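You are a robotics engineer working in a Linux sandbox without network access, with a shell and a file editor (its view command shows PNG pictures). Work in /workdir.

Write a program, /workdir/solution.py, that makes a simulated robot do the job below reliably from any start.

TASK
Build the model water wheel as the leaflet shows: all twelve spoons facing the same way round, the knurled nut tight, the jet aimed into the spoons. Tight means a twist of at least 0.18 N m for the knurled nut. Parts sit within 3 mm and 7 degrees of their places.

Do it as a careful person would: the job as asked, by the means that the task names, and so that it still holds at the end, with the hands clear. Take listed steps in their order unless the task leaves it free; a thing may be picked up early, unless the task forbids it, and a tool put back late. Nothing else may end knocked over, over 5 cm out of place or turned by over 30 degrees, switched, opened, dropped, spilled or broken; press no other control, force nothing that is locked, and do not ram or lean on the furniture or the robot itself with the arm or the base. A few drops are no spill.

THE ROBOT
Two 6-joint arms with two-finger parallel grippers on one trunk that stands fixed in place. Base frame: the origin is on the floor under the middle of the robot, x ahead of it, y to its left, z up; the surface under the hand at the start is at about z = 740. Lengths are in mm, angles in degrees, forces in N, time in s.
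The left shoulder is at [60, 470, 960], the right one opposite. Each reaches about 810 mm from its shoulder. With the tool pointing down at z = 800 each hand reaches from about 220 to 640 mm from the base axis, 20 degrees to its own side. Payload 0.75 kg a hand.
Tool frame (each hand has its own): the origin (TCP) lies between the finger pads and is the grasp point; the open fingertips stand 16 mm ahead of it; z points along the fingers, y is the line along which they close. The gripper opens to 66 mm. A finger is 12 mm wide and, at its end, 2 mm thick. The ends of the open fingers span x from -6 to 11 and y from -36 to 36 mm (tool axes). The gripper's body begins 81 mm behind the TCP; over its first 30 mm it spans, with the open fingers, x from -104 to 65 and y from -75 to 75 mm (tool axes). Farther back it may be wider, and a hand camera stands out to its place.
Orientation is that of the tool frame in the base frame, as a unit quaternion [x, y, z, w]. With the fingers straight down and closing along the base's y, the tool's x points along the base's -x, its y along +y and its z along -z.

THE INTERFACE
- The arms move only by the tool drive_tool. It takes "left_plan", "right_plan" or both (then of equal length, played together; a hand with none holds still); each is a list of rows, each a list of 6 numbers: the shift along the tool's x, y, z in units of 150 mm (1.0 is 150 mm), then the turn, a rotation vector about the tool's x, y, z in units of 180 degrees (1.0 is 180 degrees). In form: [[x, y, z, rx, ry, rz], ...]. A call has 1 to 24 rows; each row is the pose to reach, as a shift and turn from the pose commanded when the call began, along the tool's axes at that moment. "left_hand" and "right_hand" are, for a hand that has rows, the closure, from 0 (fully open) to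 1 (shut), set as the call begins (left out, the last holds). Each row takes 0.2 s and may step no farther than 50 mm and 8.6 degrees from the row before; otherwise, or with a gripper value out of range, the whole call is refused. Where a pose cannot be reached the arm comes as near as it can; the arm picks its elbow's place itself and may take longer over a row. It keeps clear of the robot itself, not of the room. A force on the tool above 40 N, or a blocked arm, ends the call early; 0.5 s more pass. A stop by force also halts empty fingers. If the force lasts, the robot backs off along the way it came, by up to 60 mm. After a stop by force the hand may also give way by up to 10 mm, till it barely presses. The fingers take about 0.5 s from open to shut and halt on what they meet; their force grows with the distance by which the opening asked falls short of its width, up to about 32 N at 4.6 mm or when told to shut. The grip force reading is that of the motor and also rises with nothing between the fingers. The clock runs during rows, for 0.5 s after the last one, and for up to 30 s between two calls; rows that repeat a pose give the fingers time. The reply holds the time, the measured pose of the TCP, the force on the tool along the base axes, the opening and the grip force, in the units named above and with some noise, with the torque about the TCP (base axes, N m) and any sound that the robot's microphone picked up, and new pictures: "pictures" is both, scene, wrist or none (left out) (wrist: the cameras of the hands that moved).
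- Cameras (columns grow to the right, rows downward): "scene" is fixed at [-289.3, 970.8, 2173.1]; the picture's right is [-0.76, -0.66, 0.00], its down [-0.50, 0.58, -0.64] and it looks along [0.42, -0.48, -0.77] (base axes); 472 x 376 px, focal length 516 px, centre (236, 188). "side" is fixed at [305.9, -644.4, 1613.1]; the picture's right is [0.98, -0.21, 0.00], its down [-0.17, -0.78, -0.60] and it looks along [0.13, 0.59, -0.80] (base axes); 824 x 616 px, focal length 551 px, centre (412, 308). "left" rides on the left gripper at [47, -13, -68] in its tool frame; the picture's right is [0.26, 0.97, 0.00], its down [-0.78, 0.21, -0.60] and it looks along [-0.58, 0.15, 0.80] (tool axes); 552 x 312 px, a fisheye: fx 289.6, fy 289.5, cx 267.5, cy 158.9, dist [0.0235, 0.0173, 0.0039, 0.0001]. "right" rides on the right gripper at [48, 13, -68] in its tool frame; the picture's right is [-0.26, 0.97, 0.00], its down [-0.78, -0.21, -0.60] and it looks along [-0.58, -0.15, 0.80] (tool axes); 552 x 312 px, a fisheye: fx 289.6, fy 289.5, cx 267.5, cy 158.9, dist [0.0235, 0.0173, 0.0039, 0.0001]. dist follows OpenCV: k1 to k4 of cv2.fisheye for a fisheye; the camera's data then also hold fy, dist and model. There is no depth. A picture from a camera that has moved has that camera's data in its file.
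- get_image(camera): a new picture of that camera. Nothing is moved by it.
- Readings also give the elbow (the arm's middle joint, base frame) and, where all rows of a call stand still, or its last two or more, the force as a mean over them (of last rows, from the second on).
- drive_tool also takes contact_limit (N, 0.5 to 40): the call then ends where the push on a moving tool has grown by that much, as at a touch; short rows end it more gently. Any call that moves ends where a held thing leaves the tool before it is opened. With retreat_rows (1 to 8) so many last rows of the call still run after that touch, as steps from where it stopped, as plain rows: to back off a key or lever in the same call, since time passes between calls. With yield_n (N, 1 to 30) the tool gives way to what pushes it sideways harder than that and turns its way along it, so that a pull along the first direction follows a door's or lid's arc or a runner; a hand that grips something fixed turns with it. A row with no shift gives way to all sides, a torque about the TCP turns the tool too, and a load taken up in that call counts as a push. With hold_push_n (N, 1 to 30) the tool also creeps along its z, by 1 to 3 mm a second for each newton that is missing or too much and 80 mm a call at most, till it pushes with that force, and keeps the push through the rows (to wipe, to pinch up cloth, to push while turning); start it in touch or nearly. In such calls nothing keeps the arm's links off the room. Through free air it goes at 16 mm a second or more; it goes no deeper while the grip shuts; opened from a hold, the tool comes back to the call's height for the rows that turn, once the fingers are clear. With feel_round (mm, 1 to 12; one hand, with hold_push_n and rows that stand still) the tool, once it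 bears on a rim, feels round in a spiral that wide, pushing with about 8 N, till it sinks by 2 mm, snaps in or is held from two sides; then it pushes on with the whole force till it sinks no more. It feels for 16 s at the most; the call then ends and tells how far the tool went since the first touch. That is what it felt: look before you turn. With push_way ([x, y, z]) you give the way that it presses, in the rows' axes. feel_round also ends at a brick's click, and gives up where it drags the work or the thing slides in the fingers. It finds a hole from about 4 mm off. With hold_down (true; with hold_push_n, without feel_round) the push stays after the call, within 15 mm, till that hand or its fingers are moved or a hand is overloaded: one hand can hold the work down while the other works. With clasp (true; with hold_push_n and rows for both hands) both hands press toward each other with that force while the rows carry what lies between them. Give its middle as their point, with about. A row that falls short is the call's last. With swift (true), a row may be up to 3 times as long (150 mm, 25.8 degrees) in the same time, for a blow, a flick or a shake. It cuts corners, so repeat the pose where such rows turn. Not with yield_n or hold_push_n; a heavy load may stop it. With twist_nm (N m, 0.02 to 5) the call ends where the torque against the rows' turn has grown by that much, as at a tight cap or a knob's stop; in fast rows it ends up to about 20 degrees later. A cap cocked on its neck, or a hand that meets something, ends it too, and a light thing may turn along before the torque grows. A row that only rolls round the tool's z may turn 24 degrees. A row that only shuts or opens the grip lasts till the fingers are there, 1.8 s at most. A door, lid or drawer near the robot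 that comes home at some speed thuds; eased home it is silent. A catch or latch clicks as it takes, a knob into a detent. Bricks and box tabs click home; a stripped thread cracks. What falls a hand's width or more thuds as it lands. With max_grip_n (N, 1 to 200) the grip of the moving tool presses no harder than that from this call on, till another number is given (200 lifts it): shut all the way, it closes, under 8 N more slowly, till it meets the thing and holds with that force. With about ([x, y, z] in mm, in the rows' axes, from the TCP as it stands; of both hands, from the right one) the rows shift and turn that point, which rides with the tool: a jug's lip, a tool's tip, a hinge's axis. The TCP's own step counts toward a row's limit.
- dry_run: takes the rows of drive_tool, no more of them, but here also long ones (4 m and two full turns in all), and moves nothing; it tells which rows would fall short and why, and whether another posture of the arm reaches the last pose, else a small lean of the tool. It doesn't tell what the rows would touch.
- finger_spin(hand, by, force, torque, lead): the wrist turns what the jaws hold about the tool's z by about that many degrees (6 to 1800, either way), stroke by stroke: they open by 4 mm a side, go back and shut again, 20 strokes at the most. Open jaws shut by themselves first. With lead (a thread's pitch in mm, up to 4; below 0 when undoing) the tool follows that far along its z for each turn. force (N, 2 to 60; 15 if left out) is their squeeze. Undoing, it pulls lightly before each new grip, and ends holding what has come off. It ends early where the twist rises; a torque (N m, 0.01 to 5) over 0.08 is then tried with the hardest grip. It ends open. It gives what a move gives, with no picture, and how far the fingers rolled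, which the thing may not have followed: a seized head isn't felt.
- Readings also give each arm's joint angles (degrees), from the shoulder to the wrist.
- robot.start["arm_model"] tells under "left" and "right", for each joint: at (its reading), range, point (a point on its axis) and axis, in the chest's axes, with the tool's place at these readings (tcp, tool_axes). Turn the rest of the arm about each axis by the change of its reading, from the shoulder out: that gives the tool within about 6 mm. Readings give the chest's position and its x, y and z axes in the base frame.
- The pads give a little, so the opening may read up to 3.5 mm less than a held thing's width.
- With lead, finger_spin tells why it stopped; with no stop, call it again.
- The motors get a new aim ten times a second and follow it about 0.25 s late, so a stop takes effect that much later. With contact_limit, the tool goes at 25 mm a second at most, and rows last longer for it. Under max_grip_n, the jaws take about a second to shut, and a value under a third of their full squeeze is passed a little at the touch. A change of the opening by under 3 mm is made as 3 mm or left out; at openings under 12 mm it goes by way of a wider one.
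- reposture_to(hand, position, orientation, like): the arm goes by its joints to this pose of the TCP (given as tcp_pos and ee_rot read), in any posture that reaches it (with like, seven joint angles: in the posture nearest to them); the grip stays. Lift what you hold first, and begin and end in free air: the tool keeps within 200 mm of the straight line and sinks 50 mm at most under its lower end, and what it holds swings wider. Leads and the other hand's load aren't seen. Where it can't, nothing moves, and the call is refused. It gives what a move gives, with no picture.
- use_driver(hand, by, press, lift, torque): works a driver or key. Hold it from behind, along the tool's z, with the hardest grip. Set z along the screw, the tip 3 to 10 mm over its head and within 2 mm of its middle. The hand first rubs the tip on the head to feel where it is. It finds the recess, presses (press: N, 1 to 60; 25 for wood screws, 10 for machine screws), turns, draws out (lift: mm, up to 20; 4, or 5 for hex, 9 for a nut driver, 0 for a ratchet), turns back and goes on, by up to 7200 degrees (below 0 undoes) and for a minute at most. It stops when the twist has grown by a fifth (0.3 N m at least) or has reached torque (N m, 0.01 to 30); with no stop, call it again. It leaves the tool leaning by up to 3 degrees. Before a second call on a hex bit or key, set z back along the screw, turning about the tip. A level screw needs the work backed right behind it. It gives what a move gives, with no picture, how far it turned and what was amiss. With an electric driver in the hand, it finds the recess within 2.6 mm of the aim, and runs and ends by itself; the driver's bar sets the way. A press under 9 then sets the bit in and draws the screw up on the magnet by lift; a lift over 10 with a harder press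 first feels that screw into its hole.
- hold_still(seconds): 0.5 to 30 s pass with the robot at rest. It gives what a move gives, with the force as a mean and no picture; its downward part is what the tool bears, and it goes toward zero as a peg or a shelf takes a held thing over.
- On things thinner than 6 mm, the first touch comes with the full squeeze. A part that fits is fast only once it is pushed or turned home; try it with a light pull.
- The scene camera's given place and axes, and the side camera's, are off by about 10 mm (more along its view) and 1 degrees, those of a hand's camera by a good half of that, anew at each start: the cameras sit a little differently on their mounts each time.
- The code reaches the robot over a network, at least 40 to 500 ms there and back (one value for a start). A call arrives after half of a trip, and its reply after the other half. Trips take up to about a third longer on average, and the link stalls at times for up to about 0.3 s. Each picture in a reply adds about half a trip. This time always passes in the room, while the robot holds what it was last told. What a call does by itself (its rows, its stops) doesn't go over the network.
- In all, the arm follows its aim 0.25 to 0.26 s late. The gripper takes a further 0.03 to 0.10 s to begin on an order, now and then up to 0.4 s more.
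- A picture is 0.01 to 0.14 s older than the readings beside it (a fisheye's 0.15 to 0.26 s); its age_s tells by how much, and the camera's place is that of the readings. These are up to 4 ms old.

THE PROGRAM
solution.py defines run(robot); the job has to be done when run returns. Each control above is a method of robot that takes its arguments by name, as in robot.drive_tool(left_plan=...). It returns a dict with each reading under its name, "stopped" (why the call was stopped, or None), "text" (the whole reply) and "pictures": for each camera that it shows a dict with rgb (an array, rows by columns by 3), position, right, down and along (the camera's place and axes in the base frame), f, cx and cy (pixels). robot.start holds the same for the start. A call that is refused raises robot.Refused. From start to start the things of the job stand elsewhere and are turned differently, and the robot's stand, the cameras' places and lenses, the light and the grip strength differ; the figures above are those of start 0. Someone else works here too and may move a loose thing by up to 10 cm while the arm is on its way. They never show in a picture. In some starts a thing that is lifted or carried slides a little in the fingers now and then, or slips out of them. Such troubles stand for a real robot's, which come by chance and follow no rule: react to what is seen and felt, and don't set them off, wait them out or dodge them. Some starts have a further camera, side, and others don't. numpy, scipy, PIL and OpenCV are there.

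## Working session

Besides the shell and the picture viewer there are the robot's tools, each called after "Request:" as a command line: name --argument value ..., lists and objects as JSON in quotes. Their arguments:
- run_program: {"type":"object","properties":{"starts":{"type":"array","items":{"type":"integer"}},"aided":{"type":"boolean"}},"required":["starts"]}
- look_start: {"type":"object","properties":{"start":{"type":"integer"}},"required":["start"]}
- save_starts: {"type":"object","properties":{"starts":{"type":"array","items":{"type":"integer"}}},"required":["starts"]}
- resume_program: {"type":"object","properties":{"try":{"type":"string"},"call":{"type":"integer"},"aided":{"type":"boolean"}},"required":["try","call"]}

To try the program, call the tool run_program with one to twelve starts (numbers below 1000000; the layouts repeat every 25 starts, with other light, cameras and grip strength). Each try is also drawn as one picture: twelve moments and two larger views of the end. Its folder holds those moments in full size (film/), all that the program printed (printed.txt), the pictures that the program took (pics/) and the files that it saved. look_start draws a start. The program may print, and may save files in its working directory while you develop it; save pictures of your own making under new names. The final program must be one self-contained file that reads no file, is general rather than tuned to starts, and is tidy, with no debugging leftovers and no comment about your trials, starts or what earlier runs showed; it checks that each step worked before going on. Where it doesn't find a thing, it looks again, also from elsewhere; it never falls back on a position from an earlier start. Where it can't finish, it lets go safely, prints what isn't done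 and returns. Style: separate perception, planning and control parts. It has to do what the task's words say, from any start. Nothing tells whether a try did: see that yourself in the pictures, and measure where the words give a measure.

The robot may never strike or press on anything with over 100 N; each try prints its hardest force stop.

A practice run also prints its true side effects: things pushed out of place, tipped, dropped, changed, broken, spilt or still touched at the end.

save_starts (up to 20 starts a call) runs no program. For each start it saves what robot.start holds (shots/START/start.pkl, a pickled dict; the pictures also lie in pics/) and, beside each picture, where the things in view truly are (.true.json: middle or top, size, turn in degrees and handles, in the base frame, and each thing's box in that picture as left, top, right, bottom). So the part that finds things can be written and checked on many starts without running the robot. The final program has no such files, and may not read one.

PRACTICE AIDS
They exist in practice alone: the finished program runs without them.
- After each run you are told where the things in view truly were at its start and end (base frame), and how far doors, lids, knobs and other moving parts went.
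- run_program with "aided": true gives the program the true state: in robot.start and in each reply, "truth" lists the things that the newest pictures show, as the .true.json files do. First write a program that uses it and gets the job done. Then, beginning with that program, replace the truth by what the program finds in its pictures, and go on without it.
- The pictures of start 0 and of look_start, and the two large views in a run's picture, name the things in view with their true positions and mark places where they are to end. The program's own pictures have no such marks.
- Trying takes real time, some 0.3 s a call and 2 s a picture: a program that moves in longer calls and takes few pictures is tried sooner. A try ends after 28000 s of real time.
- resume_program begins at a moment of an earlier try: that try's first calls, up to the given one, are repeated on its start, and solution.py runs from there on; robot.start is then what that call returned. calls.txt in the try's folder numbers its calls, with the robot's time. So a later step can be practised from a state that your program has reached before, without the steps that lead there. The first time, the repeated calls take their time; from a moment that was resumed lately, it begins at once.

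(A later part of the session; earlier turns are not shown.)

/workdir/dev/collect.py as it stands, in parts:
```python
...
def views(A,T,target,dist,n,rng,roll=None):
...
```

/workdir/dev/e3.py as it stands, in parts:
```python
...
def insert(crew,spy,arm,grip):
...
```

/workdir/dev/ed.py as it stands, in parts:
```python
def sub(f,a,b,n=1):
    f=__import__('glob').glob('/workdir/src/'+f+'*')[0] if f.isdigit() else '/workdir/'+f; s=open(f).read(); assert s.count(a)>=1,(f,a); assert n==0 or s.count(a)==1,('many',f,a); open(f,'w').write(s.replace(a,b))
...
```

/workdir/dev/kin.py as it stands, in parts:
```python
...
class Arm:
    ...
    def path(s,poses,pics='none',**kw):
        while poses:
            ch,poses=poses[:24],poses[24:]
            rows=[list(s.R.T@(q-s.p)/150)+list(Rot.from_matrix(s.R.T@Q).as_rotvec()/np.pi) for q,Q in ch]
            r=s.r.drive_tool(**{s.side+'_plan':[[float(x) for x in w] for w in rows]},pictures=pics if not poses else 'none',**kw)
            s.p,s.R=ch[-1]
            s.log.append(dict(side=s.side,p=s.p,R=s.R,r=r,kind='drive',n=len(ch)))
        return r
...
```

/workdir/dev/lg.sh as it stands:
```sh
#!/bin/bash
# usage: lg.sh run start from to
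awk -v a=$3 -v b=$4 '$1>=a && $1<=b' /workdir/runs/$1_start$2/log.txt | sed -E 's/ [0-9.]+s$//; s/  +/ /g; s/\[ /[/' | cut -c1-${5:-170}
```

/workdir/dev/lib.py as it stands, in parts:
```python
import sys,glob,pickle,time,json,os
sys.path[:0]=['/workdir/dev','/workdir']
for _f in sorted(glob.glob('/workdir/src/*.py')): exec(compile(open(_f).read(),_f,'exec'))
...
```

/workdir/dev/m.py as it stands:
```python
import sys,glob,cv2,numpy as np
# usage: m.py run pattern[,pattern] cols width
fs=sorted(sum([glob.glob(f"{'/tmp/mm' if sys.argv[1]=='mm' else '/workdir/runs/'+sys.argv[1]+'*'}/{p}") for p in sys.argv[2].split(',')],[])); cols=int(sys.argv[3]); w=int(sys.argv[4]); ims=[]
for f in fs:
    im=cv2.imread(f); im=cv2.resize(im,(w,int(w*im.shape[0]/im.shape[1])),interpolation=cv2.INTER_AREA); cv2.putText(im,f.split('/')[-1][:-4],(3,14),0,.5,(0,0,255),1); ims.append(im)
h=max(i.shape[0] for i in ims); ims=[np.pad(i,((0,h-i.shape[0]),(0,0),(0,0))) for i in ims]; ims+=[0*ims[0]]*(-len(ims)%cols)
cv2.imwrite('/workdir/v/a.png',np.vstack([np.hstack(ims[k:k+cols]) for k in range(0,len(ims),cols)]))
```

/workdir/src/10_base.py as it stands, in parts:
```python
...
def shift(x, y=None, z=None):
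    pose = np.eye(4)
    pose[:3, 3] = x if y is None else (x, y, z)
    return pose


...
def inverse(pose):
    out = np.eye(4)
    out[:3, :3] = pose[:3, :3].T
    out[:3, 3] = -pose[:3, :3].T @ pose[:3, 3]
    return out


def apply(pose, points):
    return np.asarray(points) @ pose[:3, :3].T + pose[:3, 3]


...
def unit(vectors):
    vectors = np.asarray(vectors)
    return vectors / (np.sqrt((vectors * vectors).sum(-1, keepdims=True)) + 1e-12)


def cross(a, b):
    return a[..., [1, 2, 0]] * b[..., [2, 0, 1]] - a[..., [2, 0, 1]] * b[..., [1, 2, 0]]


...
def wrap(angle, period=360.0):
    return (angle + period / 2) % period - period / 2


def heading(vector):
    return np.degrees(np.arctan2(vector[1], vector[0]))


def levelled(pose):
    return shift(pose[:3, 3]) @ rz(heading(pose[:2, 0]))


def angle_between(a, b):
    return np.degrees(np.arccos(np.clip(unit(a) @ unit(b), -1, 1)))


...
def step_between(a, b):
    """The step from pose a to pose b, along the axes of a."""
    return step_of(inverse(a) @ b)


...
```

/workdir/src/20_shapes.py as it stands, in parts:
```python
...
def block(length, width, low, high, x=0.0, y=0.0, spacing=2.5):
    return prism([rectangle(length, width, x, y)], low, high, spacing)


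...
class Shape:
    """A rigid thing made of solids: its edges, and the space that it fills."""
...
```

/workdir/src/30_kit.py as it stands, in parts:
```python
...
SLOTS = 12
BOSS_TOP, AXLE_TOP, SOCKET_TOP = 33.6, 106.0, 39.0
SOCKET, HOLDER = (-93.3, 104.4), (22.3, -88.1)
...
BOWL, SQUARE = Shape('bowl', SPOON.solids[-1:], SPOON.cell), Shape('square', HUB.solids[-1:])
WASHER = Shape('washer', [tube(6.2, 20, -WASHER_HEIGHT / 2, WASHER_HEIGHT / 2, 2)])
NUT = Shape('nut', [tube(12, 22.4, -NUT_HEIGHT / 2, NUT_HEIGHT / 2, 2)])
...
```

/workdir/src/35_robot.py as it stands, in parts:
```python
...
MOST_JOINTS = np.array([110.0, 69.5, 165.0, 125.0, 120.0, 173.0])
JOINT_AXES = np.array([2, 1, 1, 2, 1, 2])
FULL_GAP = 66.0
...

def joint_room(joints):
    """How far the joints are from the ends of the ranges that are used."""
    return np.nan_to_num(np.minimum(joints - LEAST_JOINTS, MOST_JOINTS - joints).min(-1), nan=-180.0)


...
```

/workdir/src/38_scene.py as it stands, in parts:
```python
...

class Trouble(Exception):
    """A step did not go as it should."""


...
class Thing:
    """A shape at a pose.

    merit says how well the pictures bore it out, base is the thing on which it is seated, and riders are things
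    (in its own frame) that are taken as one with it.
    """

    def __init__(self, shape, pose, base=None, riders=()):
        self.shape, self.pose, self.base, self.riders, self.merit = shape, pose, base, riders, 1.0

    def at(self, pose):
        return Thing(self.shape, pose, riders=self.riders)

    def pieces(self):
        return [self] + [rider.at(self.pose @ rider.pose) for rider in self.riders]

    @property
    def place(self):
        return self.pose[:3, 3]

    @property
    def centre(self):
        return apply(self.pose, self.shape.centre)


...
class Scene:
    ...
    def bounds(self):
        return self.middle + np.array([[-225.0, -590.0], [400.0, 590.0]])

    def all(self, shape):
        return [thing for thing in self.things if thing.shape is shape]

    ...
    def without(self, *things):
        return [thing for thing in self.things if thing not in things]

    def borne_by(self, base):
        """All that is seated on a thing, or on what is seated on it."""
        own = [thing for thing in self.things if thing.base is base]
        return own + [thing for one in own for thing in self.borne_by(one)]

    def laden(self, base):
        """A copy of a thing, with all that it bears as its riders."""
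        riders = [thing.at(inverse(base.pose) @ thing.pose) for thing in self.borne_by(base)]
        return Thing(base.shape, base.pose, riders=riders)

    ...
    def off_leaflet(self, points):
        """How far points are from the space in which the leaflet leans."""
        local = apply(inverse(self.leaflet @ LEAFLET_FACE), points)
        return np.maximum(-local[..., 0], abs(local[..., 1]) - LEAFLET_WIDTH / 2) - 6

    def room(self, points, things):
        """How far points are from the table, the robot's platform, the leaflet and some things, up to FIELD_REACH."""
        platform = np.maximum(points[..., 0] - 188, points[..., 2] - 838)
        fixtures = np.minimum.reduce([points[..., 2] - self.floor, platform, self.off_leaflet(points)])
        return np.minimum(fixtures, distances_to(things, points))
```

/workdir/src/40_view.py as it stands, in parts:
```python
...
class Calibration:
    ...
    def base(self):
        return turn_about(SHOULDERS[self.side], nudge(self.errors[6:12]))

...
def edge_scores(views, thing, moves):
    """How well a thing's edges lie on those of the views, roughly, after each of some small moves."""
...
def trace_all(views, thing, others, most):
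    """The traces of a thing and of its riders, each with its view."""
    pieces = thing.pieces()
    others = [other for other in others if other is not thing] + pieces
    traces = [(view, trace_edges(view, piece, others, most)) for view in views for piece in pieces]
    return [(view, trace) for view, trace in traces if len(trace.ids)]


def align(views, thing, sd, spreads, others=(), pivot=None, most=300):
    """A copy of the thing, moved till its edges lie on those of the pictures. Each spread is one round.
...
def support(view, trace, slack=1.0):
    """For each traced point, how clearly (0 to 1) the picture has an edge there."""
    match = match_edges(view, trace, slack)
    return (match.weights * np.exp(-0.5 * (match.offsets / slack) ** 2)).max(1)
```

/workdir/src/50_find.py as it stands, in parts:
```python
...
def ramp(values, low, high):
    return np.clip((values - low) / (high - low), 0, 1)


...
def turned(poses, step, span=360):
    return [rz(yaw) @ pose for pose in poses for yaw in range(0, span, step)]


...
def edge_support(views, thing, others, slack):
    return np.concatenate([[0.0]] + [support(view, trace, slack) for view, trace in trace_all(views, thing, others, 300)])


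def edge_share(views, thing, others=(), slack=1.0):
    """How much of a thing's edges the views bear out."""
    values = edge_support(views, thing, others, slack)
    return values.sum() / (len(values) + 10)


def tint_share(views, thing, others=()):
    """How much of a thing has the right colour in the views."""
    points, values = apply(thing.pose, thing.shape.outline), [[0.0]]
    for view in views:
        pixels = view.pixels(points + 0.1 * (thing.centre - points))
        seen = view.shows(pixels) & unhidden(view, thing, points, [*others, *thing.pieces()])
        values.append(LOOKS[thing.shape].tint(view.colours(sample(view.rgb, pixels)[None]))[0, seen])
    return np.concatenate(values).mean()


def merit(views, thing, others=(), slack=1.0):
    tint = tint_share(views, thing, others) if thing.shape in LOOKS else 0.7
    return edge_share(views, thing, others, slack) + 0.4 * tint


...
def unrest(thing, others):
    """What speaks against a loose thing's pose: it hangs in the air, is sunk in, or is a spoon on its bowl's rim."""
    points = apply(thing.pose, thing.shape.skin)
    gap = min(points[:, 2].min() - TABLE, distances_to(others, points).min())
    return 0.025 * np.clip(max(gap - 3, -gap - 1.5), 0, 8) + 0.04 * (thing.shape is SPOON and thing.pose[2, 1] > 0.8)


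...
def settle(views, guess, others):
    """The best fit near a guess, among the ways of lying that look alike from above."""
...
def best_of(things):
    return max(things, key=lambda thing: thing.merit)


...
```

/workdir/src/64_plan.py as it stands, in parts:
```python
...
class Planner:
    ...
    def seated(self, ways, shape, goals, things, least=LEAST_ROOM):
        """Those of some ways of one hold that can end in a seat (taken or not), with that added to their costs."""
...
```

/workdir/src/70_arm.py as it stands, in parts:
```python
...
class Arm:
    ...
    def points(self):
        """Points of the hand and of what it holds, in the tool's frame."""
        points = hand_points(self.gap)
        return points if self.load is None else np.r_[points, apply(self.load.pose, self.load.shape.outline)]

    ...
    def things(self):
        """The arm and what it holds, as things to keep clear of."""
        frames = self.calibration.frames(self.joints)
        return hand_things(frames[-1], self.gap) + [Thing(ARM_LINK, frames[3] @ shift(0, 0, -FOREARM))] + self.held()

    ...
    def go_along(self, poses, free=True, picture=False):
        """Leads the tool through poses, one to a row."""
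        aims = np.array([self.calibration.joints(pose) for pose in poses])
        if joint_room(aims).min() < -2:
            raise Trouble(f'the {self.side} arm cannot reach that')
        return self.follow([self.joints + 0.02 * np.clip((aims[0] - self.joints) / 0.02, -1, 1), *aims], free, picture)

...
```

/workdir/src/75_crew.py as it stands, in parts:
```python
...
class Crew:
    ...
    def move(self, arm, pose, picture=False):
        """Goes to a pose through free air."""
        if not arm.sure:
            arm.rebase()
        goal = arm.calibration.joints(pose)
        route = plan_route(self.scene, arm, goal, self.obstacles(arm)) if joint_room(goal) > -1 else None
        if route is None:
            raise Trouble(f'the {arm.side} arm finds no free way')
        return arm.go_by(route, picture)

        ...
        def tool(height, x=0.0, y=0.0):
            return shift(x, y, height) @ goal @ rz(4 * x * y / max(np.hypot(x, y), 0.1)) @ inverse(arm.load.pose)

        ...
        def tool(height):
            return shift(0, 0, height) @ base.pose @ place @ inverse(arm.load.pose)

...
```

```bash
cd /workdir && dev/lg.sh 023 22 520 600 130 | grep -v -E "base hub|held|pass_over" | head -50; echo; dev/lg.sh 023 11 535 610 130 | grep -v -E "base hub|held|pass_over"| head -40; echo;  dev/lg.sh 023 3 378 400 130 | grep -v -E "base hub|held|pass_over"
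```

```text
522 lower -0.1,0.6,13.8 -0.5,-0.1,9.4 0.1,-0.8,3.6 0.4,-0.9,-0.7
524 sits spoon r 1 m 0.97 [0.6 0.4 0.7 0.1 0.2 -0.4]
524 sits spoon r 1 m 0.78 [0.4 0.2 -0. 1.9 -0.3 -1.5]
524 STEP 15 fit spoon 12
524 way from_table NONE
524 way from_table 16.9 L:E+x9l0cr~30/1.3 > R:F-x31l-15cr
524 chose spoon [631.8 355.2 747.3]
530 loose spoon l 2 m 0.91 [-0.1 0. -1.1 -2.4 1.5 -1.6]
530 way from_table NONE
530 way from_table 13.2 L:E+x14l15cr~0/3.0 > R:F-x31l-15cr
532 loose spoon l 3 m 0.87 [0.1 0.2 0.5 0.4 -1.7 2.2]
536 reach [4.6 0.9 4.8 -0.2 0.6 0.3]
536 TROUBLE something is in the way of the left hand
538 way from_table NONE
538 way from_table 14.7 L:E+x21l15cr~0/3.0 > R:F-x36l-30cr
538 chose spoon [631.9 355.5 746.7]
541 loose spoon l 2 m 1.02 [-0.1 0.3 -0.6 -5.9 0.5 1.1]
541 way from_table NONE
541 way from_table 13.3 L:E+x14l15cr~0/3.0 > R:F-x31l-15cr
544 loose spoon l 3 m 1.02 [-0.2 -0.1 -0.3 0.9 -0.1 -0.8]
548 reach [4.8 1.4 4.3 -0.4 0.9 -0.1]
548 TROUBLE something is in the way of the left hand
550 way from_table NONE
550 way from_table 13.7 L:E+x21l15cr~0/3.0 > R:F-x36l-30cr
550 chose spoon [631.6 355.7 745.7]
553 loose spoon l 2 m 1.03 [0.7 0.4 1.4 -3. -0.5 -1.3]
553 way from_table NONE
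553 way from_table 14.2 L:E+x21l15cr~0/3.0 > R:F-x36l-30cr
556 loose spoon l 3 m 1.03 [-0.1 -0.2 -0.4 0.8 -0.2 -0.3]
560 reach [4.8 1.4 5.5 -0.3 0.9 0.3]
560 TROUBLE something is in the way of the left hand
562 way from_table NONE
562 way from_table 14.4 L:E+x21l15cr~0/3.0 > R:F-x36l-30cr
562 chose spoon [632.2 355.9 746.8]
565 loose spoon l 2 m 0.88 [-0.7 -0.2 0.5 1.8 1.6 -1. ]
565 way from_table NONE
565 way from_table 12.4 L:E+x15l15cr~0/3.0 > R:F-x31l-15cr
567 loose spoon l 3 m 0.94 [0.1 0.1 -0.3 2.3 0.2 1.8]
571 reach [4.2 0.8 6.1 -0.2 0.7 0.1]
571 TROUBLE something is in the way of the left hand
573 way from_table NONE
573 way from_table 11.4 L:E+x15l15cr~0/3.0 > R:F-x31l-15cr
573 chose spoon [631.6 355.8 747. ]
576 loose spoon l 2 m 1.02 [0.7 0.6 -0.6 -4.2 -0.9 0.1]
576 way from_table NONE
576 way from_table 12.2 L:E+x15l15cr~0/3.0 > R:F-x31l-15cr
579 loose spoon l 3 m 1.04 [-0.1 -0.1 -0.1 0.3 -0.1 -0.2]
583 reach [4.7 1.1 6.1 -0.2 1. 0.1]
583 TROUBLE something is in the way of the left hand
585 way from_table NONE

538 loose spoon l 2 m 1.09 [0.4 -0.1 0.4 3.6 -0.2 0.3]
538 way from_table NONE
538 way from_table 20.2 L:E+x37l0cr~0/-3.0 > R:E-x15l15cb > L:F-x31l-30cr
540 loose spoon l 3 m 1.05 [0.1 0.1 -0.2 0.8 -0.3 -0.5]
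544 reach [1.3 -1.3 4.6 0.3 0.3 0.3]
544 TROUBLE something is in the way of the left hand
546 way from_table NONE
546 way from_table 18.0 L:E+x37l0cr~0/-3.0 > R:E-x15l15cb > L:F-x31l-30cr
546 chose spoon [344.5 200.1 745.9]
546 turn_wheel -30
557 reach [0.5 0.5 0.1 -0.3 0.1 0. ]
558 shut r gap 23.20 of 23.60
570 loose spoon l 2 m 1.05 [-0.5 -0.2 -0.8 -0.6 0.3 -1.7]
570 way from_table NONE
570 way from_table 17.9 L:E+x37l0cr~0/-3.0 > R:E-x9l0cb > L:F-x31l-15cr
572 loose spoon l 3 m 1.02 [0.6 0.4 -0.5 -0.1 -0.9 2.1]
576 reach [1.2 -2.2 6. 0.4 0.3 0.2]
576 TROUBLE something is in the way of the left hand
578 way from_table NONE
578 way from_table 18.1 L:E+x37l0cr~0/-3.0 > R:E-x15l15cb > L:F-x31l-30cr
578 chose spoon [344.7 200.3 744.6]
581 loose spoon l 2 m 0.97 [-0.4 1. -1. -3.8 -0.4 0.5]
581 way from_table NONE
581 way from_table 17.8 L:E+x36l-15cb~0/3.0 > R:E-x9l0cb > L:F-x31l-15cr
585 loose spoon l 3 m 0.97 [-0.1 0.1 0.5 -0.7 0.2 0.1]
589 reach [-0.1 -0.7 2.2 0. 0.1 -0.1]
590 shut l gap 14.10 of 13.80
591 way from_hand 13.7 L:E+x35l-16cb > R:E-x9l0cb > L:F-x31l-15cr
595 way from_hand 13.4 L:E-x35l-16cb > R:E+x9l0cb > L:F-x31l-15cr
596 TROUBLE the left arm finds no free way
596 put_down

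385 reach [1.2 4.1 2.4 -0.4 0.4 0.2]
385 TROUBLE something is in the way of the right hand
389 way from_hand 5.9 L:E+x8l3cb > R:F-x31l-15cr
398 reach [0.1 0.4 1.1 0.2 0.1 0.1]
399 shut r gap 4.90 of 6.10
```

```bash
cd /workdir && dev/lg.sh 023 1 712 775 250; python3 dev/m.py 023_start22 "o053[0-9]_loose*,o054[0-9]_loose*,o058[0-9]_loose*" 3 600
```

```text
713 reach [-0.1 0.1 0.3 0. -0.1 0.1]
714 shut r gap 45.80 of 47.60
715 held cover r 1 m 1.16 [-0.2 0.2 1.1 -0. 0.9 -0.3]
715 way from_hand 0.6 R:w48l30
716 held cover r 1 m 1.12 [-0.3 -0.2 0.9 0. 0.8 -0.3]
716 base hub r 3 m 0.96 [-0. -0.2 0.1 0.1 0.3 0. ]
717 held cover r 1 m 1.11 [-0.3 -0.2 0.9 -0. 0.8 -0.3]
717 base hub r 4 m 0.93 [-0. -0.2 -0. 0.1 0.3 0. ]
725 lower 0.1,0.3,48.6 -0.8,0.7,42.3 -0.7,0.6,34.3 0.4,0.2,27.5 -0.2,0.2,20.0 0.5,0.5,11.8 -0.9,0.7,3.6 -0.1,-0.0,-1.1
727 sits cover r 1 m 1.16 [-0.8 -0.5 -1.4 0.5 0.3 0. ]
727 STEP 18 fit the nut
727 way from_table 2.6 R:w45l30
727 chose nut [397.1 -443.1 756.1]
730 base hub r 2 m 0.72 [0.5 -0.1 -2.2 0.2 -0. -0.1]
732 loose nut r 2 m 1.14 [-0.2 -0.3 0.2 0.5 -0.6 0.2]
732 way from_table 2.5 R:w45l30
734 loose nut r 3 m 0.87 [-0. -0. -0. -0.2 -0.1 0.1]
734 TROUBLE the nut is not where it was
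738 find nut 1.07 [416.2 -419.5 755.5]
738 way from_table 2.9 R:w45l30
738 chose nut [416.2 -419.5 755.5]
741 base hub r 2 m 0.72 [0. -0.5 -2.1 -0.4 -0. -0.1]
743 loose nut r 2 m 1.15 [-0.4 -0.1 0.3 -0.7 0.5 0. ]
743 way from_table 2.7 R:w45l30
746 loose nut r 3 m 1.12 [-0.3 0.1 0.1 0.1 0.2 -0. ]
750 reach [0.2 0.6 -0.6 -0.1 -0.1 0.1]
751 shut r gap 46.00 of 44.80
752 held nut r 1 m 0.95 [-0. -0.3 0.8 -1.8 1.6 1. ]
752 way from_hand 0.6 R:w45l30
753 held nut r 1 m 1.04 [2.1 4. -1.6 -2.2 -3.9 -0.4]
753 TROUBLE the nut has slid in the hand
755 held nut r 1 m 1.03 [0. -0. -0.1 0. -0.4 -0.2]
755 way from_hand 0.5 R:w45l35
756 held nut r 1 m 1.00 [-0.1 -0. 0.5 -2.1 0.5 0.8]
756 base hub r 1 m 0.81 [-0.3 0.2 1.7 -0. 0.3 29.9]
758 held nut r 1 m 1.01 [0. -0. -0.3 -0.3 -0.3 -0. ]
758 base hub r 2 m 0.76 [-0.3 -0.9 0.7 0.1 0.3 0. ]
764 lower 1.4,0.1,22.3 0.2,-0.5,18.1 0.1,-0.8,11.3 0.2,-0.7,5.2 0.1,0.8,2.0 o0.3,-0.1,-0.8
766 sits nut r 1 m 1.06 [0.2 0.1 -1. 0.1 1.1 0. ]
766 STEP 19 tighten the nut
771 base hub l 2 m 0.75 [0.7 0.4 0.4 -0.3 -0.1 0.9]
```

View /workdir/v/a.png

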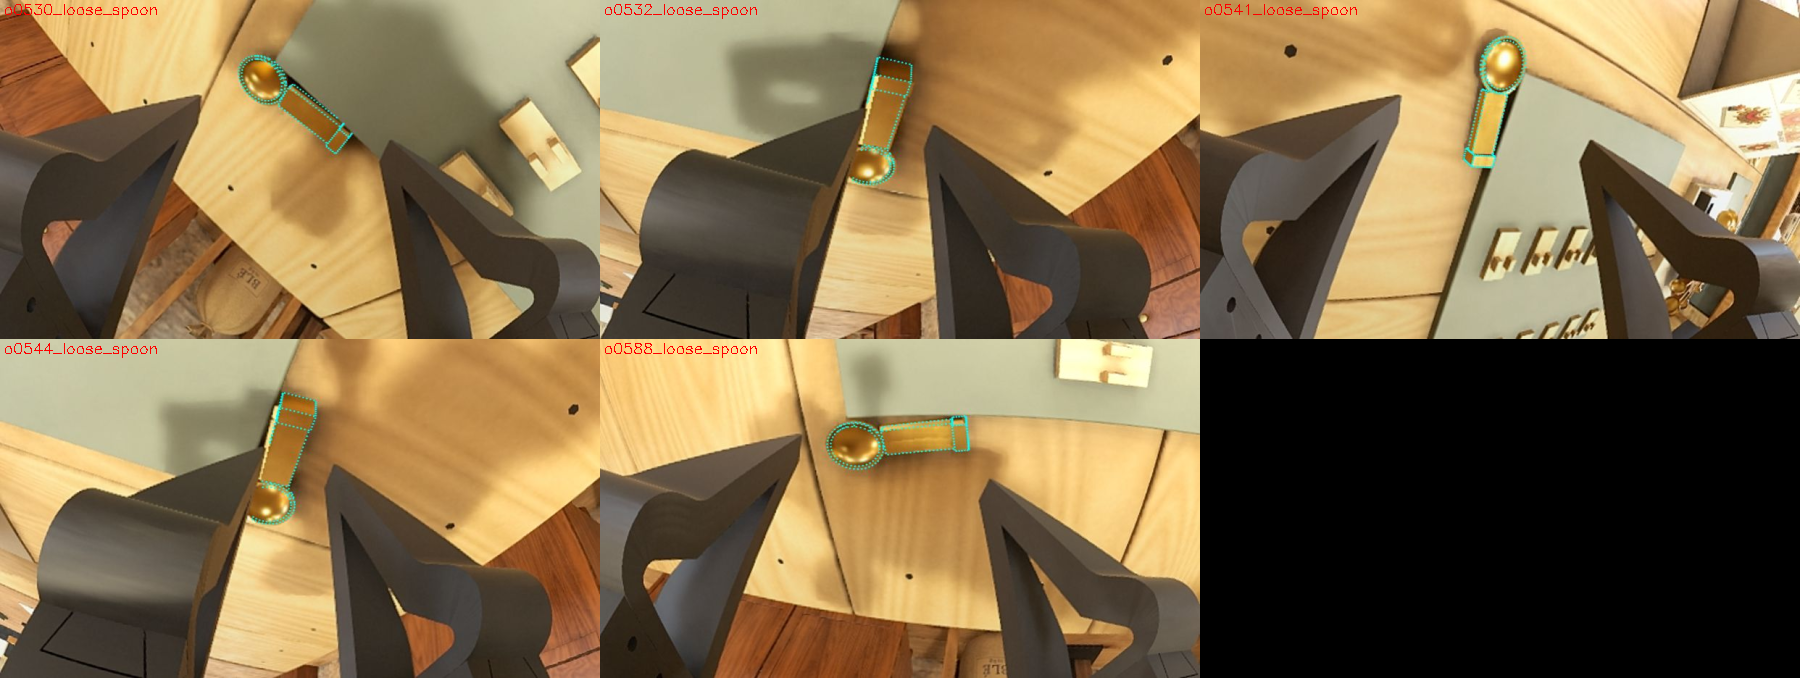

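```bash
cd /workdir && for s in 0 3 5 20 22; do echo "== $s"; cat runs/023_start$s/printed.txt | cut -c1-140 | tail -12; done; python3 - <<'E'
import cv2,glob,numpy as np
ims=[]
for s in (3,5,20,22):
    for pat in ('sits_nozzle','sits_pulley'):
        f=sorted(glob.glob(f'/workdir/runs/023_start{s}/o*_{pat}.jpg'))[-1]; ims.append(cv2.resize(cv2.imread(f),(480,271),interpolation=cv2.INTER_AREA))
    im=cv2.imread(f'/workdir/runs/023_start{s}/film.png')[600:,:640]; ims.append(cv2.resize(im,(434,271),interpolation=cv2.INTER_AREA))
cv2.imwrite('/workdir/v/a.png',np.vstack([np.hstack(ims[k:k+3]) for k in range(0,12,3)]))
E
```

```text
== 0
fit spoon 6: the spoon does not go into its place
fit spoon 12: the spoon has slid in the hand
fit spoon 12: the right hand cannot make out the spoon
fit spoon 12: the right hand cannot make out the spoon
== 3
fit the washer: the stand is not where it was
fit spoon 2: the spoon does not go into its place
fit spoon 2: the spoon does not go into its place
fit spoon 6: the spoon does not go into its place
fit spoon 9: something is in the way of the right hand
fit spoon 11: the spoon lies otherwise than it seemed
fit spoon 11: the spoon has to be taken anew
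== 5
fit spoon 1: the left arm was stopped: stopped in row 9 (left hand): the held thing left the tool; the commanded pose is now the measured on
fit spoon 4: the left arm was stopped: stopped in row 14 (left hand): the held thing left the tool; the commanded pose is now the measured o
fit spoon 9: the left hand did not get hold
fit spoon 10: the spoon has slid in the hand
fit spoon 10: the spoon has slid in the hand
fit spoon 11: the spoon is not where it was
fit spoon 12: the spoon has slid in the hand
== 20
fit spoon 8: the spoon is not where it was
fit spoon 10: the right hand cannot make out the spoon
fit spoon 10: the right hand cannot make out the spoon
fit spoon 10: the right hand cannot make out the spoon
== 22
fit the washer: the washer has slid in the hand
fit spoon 5: the spoon has slid in the hand
fit spoon 10: the spoon is not where it was
fit spoon 12: something is in the way of the left hand
fit spoon 12: something is in the way of the left hand
fit spoon 12: something is in the way of the left hand
fit spoon 12: something is in the way of the left hand
fit spoon 12: something is in the way of the left hand
fit the nozzle: the nozzle has slid in the hand
```

View /workdir/v/a.png

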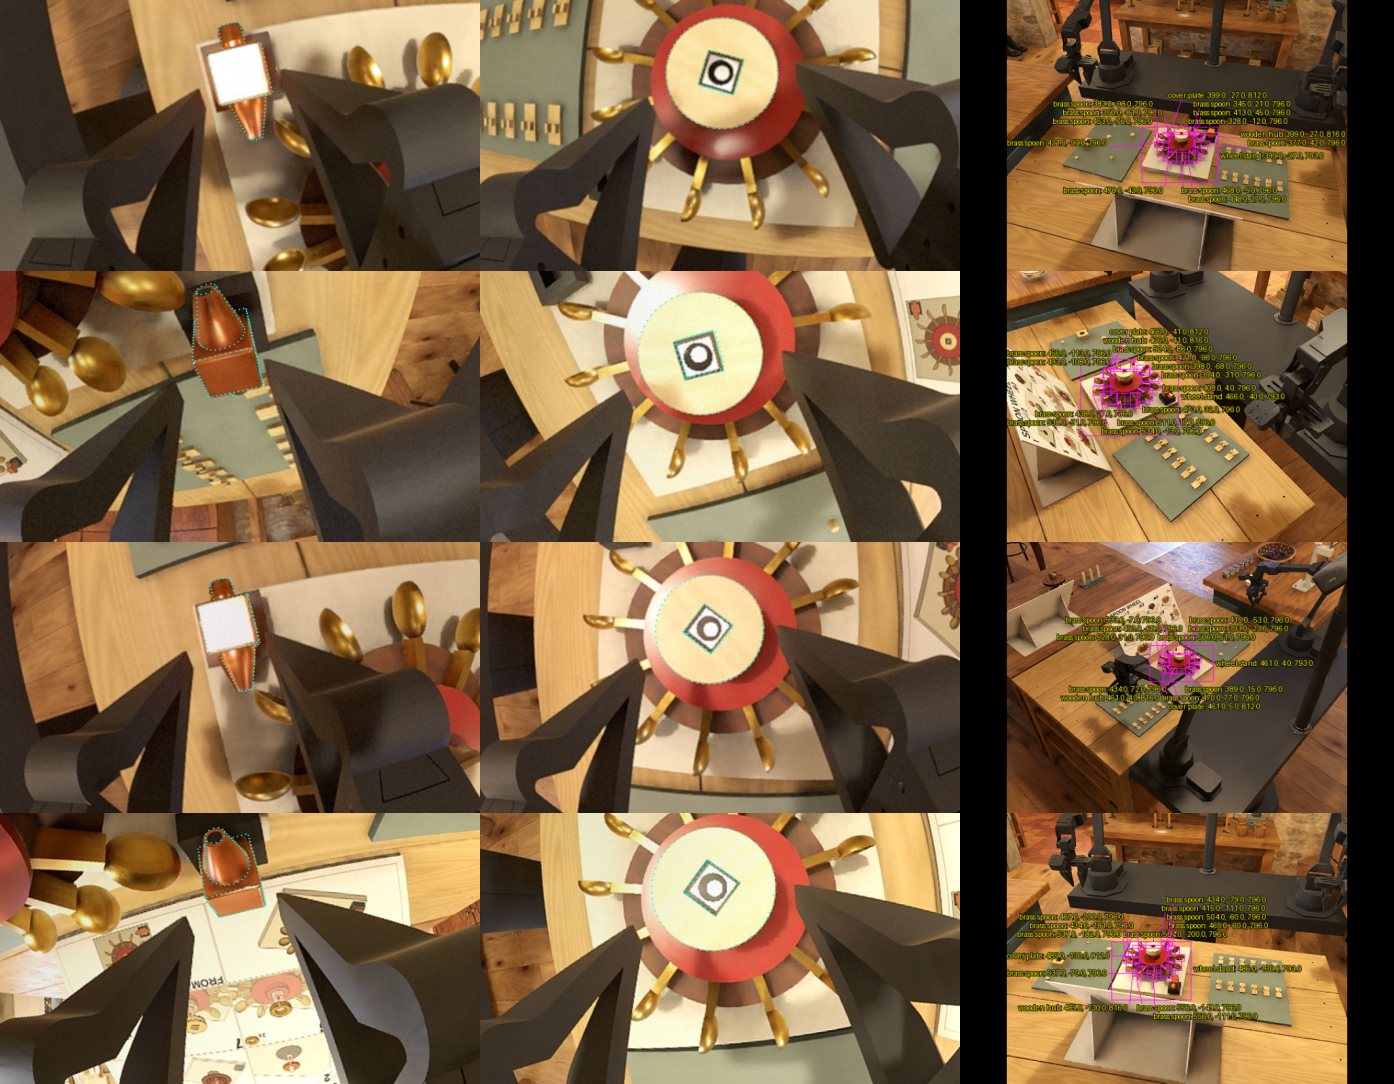

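```bash
cd /workdir && cp -r src src_023 && cat dev/ed.py && cat > /tmp/e1.py <<'E'
import sys; sys.path.insert(0,'/workdir/dev')
from ed import *
# kit
sub('30',"BOSS_TOP, AXLE_TOP, SOCKET_TOP = 33.6, 106.0, 39.0","BOSS_TOP, AXLE_TOP, SOCKET_TOP = 33.6, 106.0, 39.5")
sub('30',"WASHER = Shape('washer'","PADDLE = Shape('paddle', [block(24, STEM_WIDTH, -STEM_HEIGHT / 2, STEM_HEIGHT / 2, 31.4, spacing=2), *BOWL.solids])\nWASHER = Shape('washer'")
# robot
sub('35','''def joint_room(joints):
    """How far the joints are from the ends of the ranges that are used."""
    return np.nan_to_num(np.minimum(joints - LEAST_JOINTS, MOST_JOINTS - joints).min(-1), nan=-180.0)
''','''def joint_room(joints, slack=0.0):
    """How far the joints are from the ends of the ranges that are planned with, or from some slack beyond."""
    return np.nan_to_num((np.minimum(joints - LEAST_JOINTS, MOST_JOINTS - joints) + slack).min(-1), nan=-180.0)
''')
sub('35',"JOINT_AXES =","JOINT_SLACK = np.array([10.0, 1.5, 9.0, 10.0, 5.0, 2.0])\nJOINT_AXES =")
sub('70',"if joint_room(aims).min() < -2:","if joint_room(aims, JOINT_SLACK).min() < 0:")
sub('75',"if joint_room(goal) > -1 else None","if joint_room(goal, JOINT_SLACK) > 0 else None")
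# scene
sub('38','''

class Trouble(Exception):''','''
# The part of the table that the arms reach, and the top edge of the counter at its right end; from the mats' middle.
TABLE_EDGES = np.array([[-215.0, -612.0], [400.0, 612.0]])
COUNTER_SIDE, COUNTER_TOP = -630.0, 880.0


class Trouble(Exception):''')
sub('38',"return self.middle + np.array([[-225.0, -590.0], [400.0, 590.0]])","return self.middle + TABLE_EDGES")
sub('38','''    def all(self, shape):''','''    @property
    def stand(self):
        return self.all(STAND)[0]

    def all(self, shape):''')
sub('38','''    def borne_by(self, base):''','''    def at_place(self, shape, pose):
        """The things of a shape, seated or loose, that take up the place of one at a pose."""
        centre = apply(pose, shape.centre)
        return [thing for thing in self.all(shape) if np.linalg.norm(thing.centre - centre) < 15]

    def set_place(self, shape, pose, *things):
        """Notes what things of a shape there are at a place."""
        self.things[:] = self.without(*self.at_place(shape, pose)) + list(things)

    def borne_by(self, base):''')
sub('38','''        """How far points are from the table, the robot's platform, the leaflet and some things, up to FIELD_REACH."""
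        platform = np.maximum(points[..., 0] - 188, points[..., 2] - 838)
        fixtures = np.minimum.reduce([points[..., 2] - self.floor, platform, self.off_leaflet(points)])
''','''        """How far points are from the furniture, the robot's platform, the leaflet and some things."""
        x, y, z = np.moveaxis(points, -1, 0)
        beside = y - self.middle[1] - COUNTER_SIDE
        counter = np.maximum(beside, z - COUNTER_TOP + np.minimum(beside + 60, 0))
        platform = np.maximum(x - 188, z - 838)
        fixtures = np.minimum.reduce([z - self.floor, counter, platform, self.off_leaflet(points)])
''')
# find
sub('50','''def tint_share(views, thing, others=()):
    """How much of a thing has the right colour in the views."""''','''def tint_share(views, thing, tint, others):
    """How much of a thing has a colour in the views."""''')
sub('50',"values.append(LOOKS[thing.shape].tint(view","values.append(tint(view")
sub('50',"tint = tint_share(views, thing, others) if","tint = tint_share(views, thing, LOOKS[thing.shape].tint, others) if")
E
python3 /tmp/e1.py && cat > src/58_check.py <<'E'
# ----------------------------------------------------------------------------------------------------------------
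# Perception: checking on known things
# ----------------------------------------------------------------------------------------------------------------

POOR_MERIT = 0.55
LOOSE_SD = np.array([3, 3, 2, 5, 5, 5])
BASE_SD = np.array([3, 3, 1, 0.3, 0.3, 3])
SEATED_SD = np.array([2, 2, 2, 3, 3, 3])
HELD_SD = np.array([2, 0.3, 2, 3, 3, 1.5])
OFFERED_SD = np.array([3, 3, 3, 4, 4, 4])
AXLE_SD = np.array([1, 1, 0.3, 0.1, 0.1, 1])
NARROW, WIDE = (2.4, 1.5, 1.2), (7, 4.5, 2.4, 1.5, 1.2)

# The turn by which a part faces the wrong way, and the piece of it that tells. A lead within DOUBT tells nothing.
TELLTALES = {SPOON: (rx(180), BOWL), NOZZLE: (rz(180), NOZZLE)}
DOUBT = 6.0


def fitted(views, start, sd, spreads, others, pivot=None, handicap=0.0):
    found = align(views, start, sd, spreads, others, pivot)
    found.merit = merit(views, found, others, 1.5) - handicap
    return found


def refit(views, thing, sd, others, pivot=None):
    """A known thing where the views have it."""
    return best_of([fitted(views, thing, sd, NARROW, others, pivot), fitted(views, thing, sd, WIDE, others, pivot, 0.01)])


def refit_loose(views, part, scene):
    """A loose part near where it was."""
    others = scene.without(part)
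    found = refit(views, part, LOOSE_SD, others)
    found.merit -= unrest(found, others)
    return found if found.merit > GOOD_MERIT + 0.15 else best_of([found, settle(views, part, others)])


def refit_held(view, shape, grip, others):
    """A part in the hand that took a view, by a grip from which it may have slid; a spoon may have rolled over."""
    pinch, pose = view.tool @ shift(PINCH - 2 * UP), view.tool @ inverse(grip.pose)
    bare = copy.copy(view)
    bare.blinds = []
    fits = [refit([bare], Thing(shape, pose), HELD_SD, others, pinch)]
    if fits[0].merit < GOOD_MERIT:
        rolled = shape is SPOON and abs(view.gap + 1 - grip.width) > 3
        starts = [Thing(shape, pinch @ shift(x, 0, z) @ ry(angle) @ inverse(pinch) @ pose @ rx(roll)) for x, z, angle, roll
                  in itertools.product((-6, 0, 6), (-4, 0, 4), range(-60, 61, 10), (0, 90, 270) if rolled else (0,))]
        starts.sort(key=lambda start: -merit([bare], start, others, 5))
        fits += [fitted([bare], start, HELD_SD, WIDE, others, pinch, 0.04 if rolled else 0.14) for start in starts[:8]]
    return best_of(fits)


def refit_offered(views, tool, part):
    """A part that the other hand holds at a pose of its tool. It may have pivoted, and the arms may disagree."""
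    pinch, sight = tool @ shift(PINCH - 2 * UP), unit(part.centre - views[-1].place)
    aside = unit(cross(sight, part.pose[:3, 0]))
    steps = list(itertools.product(np.arange(-6, 7, 1.5), (-4, 0, 4), range(-24, 25, 2)))
    moves = np.array([shift(a * aside + b * cross(aside, sight)) @ pinch @ ry(angle) @ inverse(pinch)
                      for a, b, angle in steps])
    fits = [fitted(views, part.at(moves[k] @ part.pose), OFFERED_SD, NARROW, (), handicap=0.002 * abs(steps[k][2]))
            for k in np.argsort(-edge_scores(views, part, moves))[:8]]
    return best_of([refit(views, part, OFFERED_SD, ()), *fits])


def evidence(views, thing, others):
    """How many more edges of a thing the views show than chance would."""
    total = 0.0
    for view, trace in trace_all(views, thing, others, None):
        apart = np.unique((trace.pixels // 4).astype(int) @ [1000, 1], return_index=True)[1]
        total += (support(view, trace, 1.2)[apart] - 0.4).sum()
    return total


def either_way(views, part, fit, others):
    """Fits a part as it should face and the other way. Returns the fit to go by, and the lead of the first."""
    if part.shape not in TELLTALES:
        return fit(part), np.inf
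    turn, telltale = TELLTALES[part.shape]
    fits = fit(part), fit(part.at(part.pose @ turn))
    own, other = (40 * found.merit + evidence(views, Thing(telltale, found.pose), others) for found in fits)
    return fits[int(own - other < -DOUBT)], own - other


def deviation(shape, pose, other):
    """How far apart two poses of a shape are, in mm and in degrees. A round part may turn about its axis."""
    distance = np.linalg.norm(apply(pose, shape.centre) - apply(other, shape.centre))
    if shape in (WASHER, HUB, COVER, NUT):
        return distance, angle_between(pose[:3, 2], other[:3, 2])
    return distance, np.linalg.norm(step_between(pose, other)[3:])


def refit_seated(views, shape, goal, scene):
    """The part that should sit at a pose, and the lead by which it does so the right way round."""
    others = scene.without(*scene.at_place(shape, goal))
    found, lead = either_way(views, Thing(shape, goal), partial(refit, views, sd=SEATED_SD, others=others), others)
    too_low = max((apply(goal, shape.centre) - found.centre)[2], 0)
    distance, angle = deviation(shape, shift(too_low * UP) @ found.pose, goal)
    return found, lead if found.merit > POOR_MERIT and distance < 3.5 and angle < 7 else -np.inf


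def refit_base(views, base, scene):
    """The pose of the stand or the hub near where it was, or None. The hub may have spun; whole slots are not told."""
    raised = scene.stand.place[2] - TABLE
    pose = shift(0, 0, np.clip(raised, -2.5, 2.5) - raised) @ levelled(base.pose)
    start, others = base.at(pose), scene.without(base)
    if base.shape is HUB and scene.seated(COVER):
        start, others = scene.laden(base).at(pose), scene.without(base, *scene.borne_by(base))
    found = refit(views, start, BASE_SD, others)
    if base.shape is HUB:
        spun = [fitted(views, found.at(found.pose @ rz(yaw)), BASE_SD, WIDE, others, None, 0.01) for yaw in (10, 20)]
        found = best_of([found, *spun])
    last = edge_support(views[-1:], found, others, 1.5)
    if edge_share(views, found, others, 1.5) < 0.4 or (len(last) > 40 and last.mean() < 0.35):
        return None
    turn = heading((inverse(pose) @ found.pose)[:2, 0])
    return found.pose @ rz(wrap(turn, 360 / SLOTS) - turn)


def refit_square(views, hub, scene):
    """The pose of the hub's square end. The slots leave three ways open in which it may be turned."""
    poses = [hub.pose @ rz(360 / SLOTS * k) for k in range(3)]
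    return best_of([refit(views, Thing(SQUARE, pose), AXLE_SD, scene.without(hub)) for pose in poses]).pose


def slot_signs(views, hub, slots):
    """For each slot of the hub, how clearly (from -1 to 1) the views show a spoon standing out of it."""
    paddles, signs = [Thing(PADDLE, slot) for slot in slots], []
    for paddle in paddles:
        edges = edge_support(views, paddle, [hub, *paddles], 1.5)
        likeness = edges.mean() + 0.7 * tint_share(views, paddle, brass, [hub, *paddles])
        signs.append(np.clip((likeness - 0.46) / 0.15, -1, 1) * ramp(len(edges), 20, 80))
    return np.array(signs)


def filled_slots(signs, before):
    """Which slots are filled, by their signs and by what was known before the wheel may have spun."""
    def likelihood(count):
        return signs @ np.roll(before, count) - 0.7 * (count != 0) - 0.02 * abs(count)

    before = np.roll(before, max(range(-SLOTS // 2, SLOTS // 2), key=likelihood))
    return np.where(abs(signs) > 0.7, signs > 0, before)
E
```

```text
def sub(f,a,b,n=1):
    f=__import__('glob').glob('/workdir/src/'+f+'*')[0] if f.isdigit() else '/workdir/'+f; s=open(f).read(); assert s.count(a)>=1,(f,a); assert n==0 or s.count(a)==1,('many',f,a); open(f,'w').write(s.replace(a,b))
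def cut(f,a,b,new):
    """replace from the start of a up to the start of b (None: the end)"""
    f=__import__('glob').glob('/workdir/src/'+f+'*')[0] if f.isdigit() else '/workdir/'+f; s=open(f).read(); i=s.index(a); j=len(s) if b is None else s.index(b,i+1); open(f,'w').write(s[:i]+new+s[j:])
```

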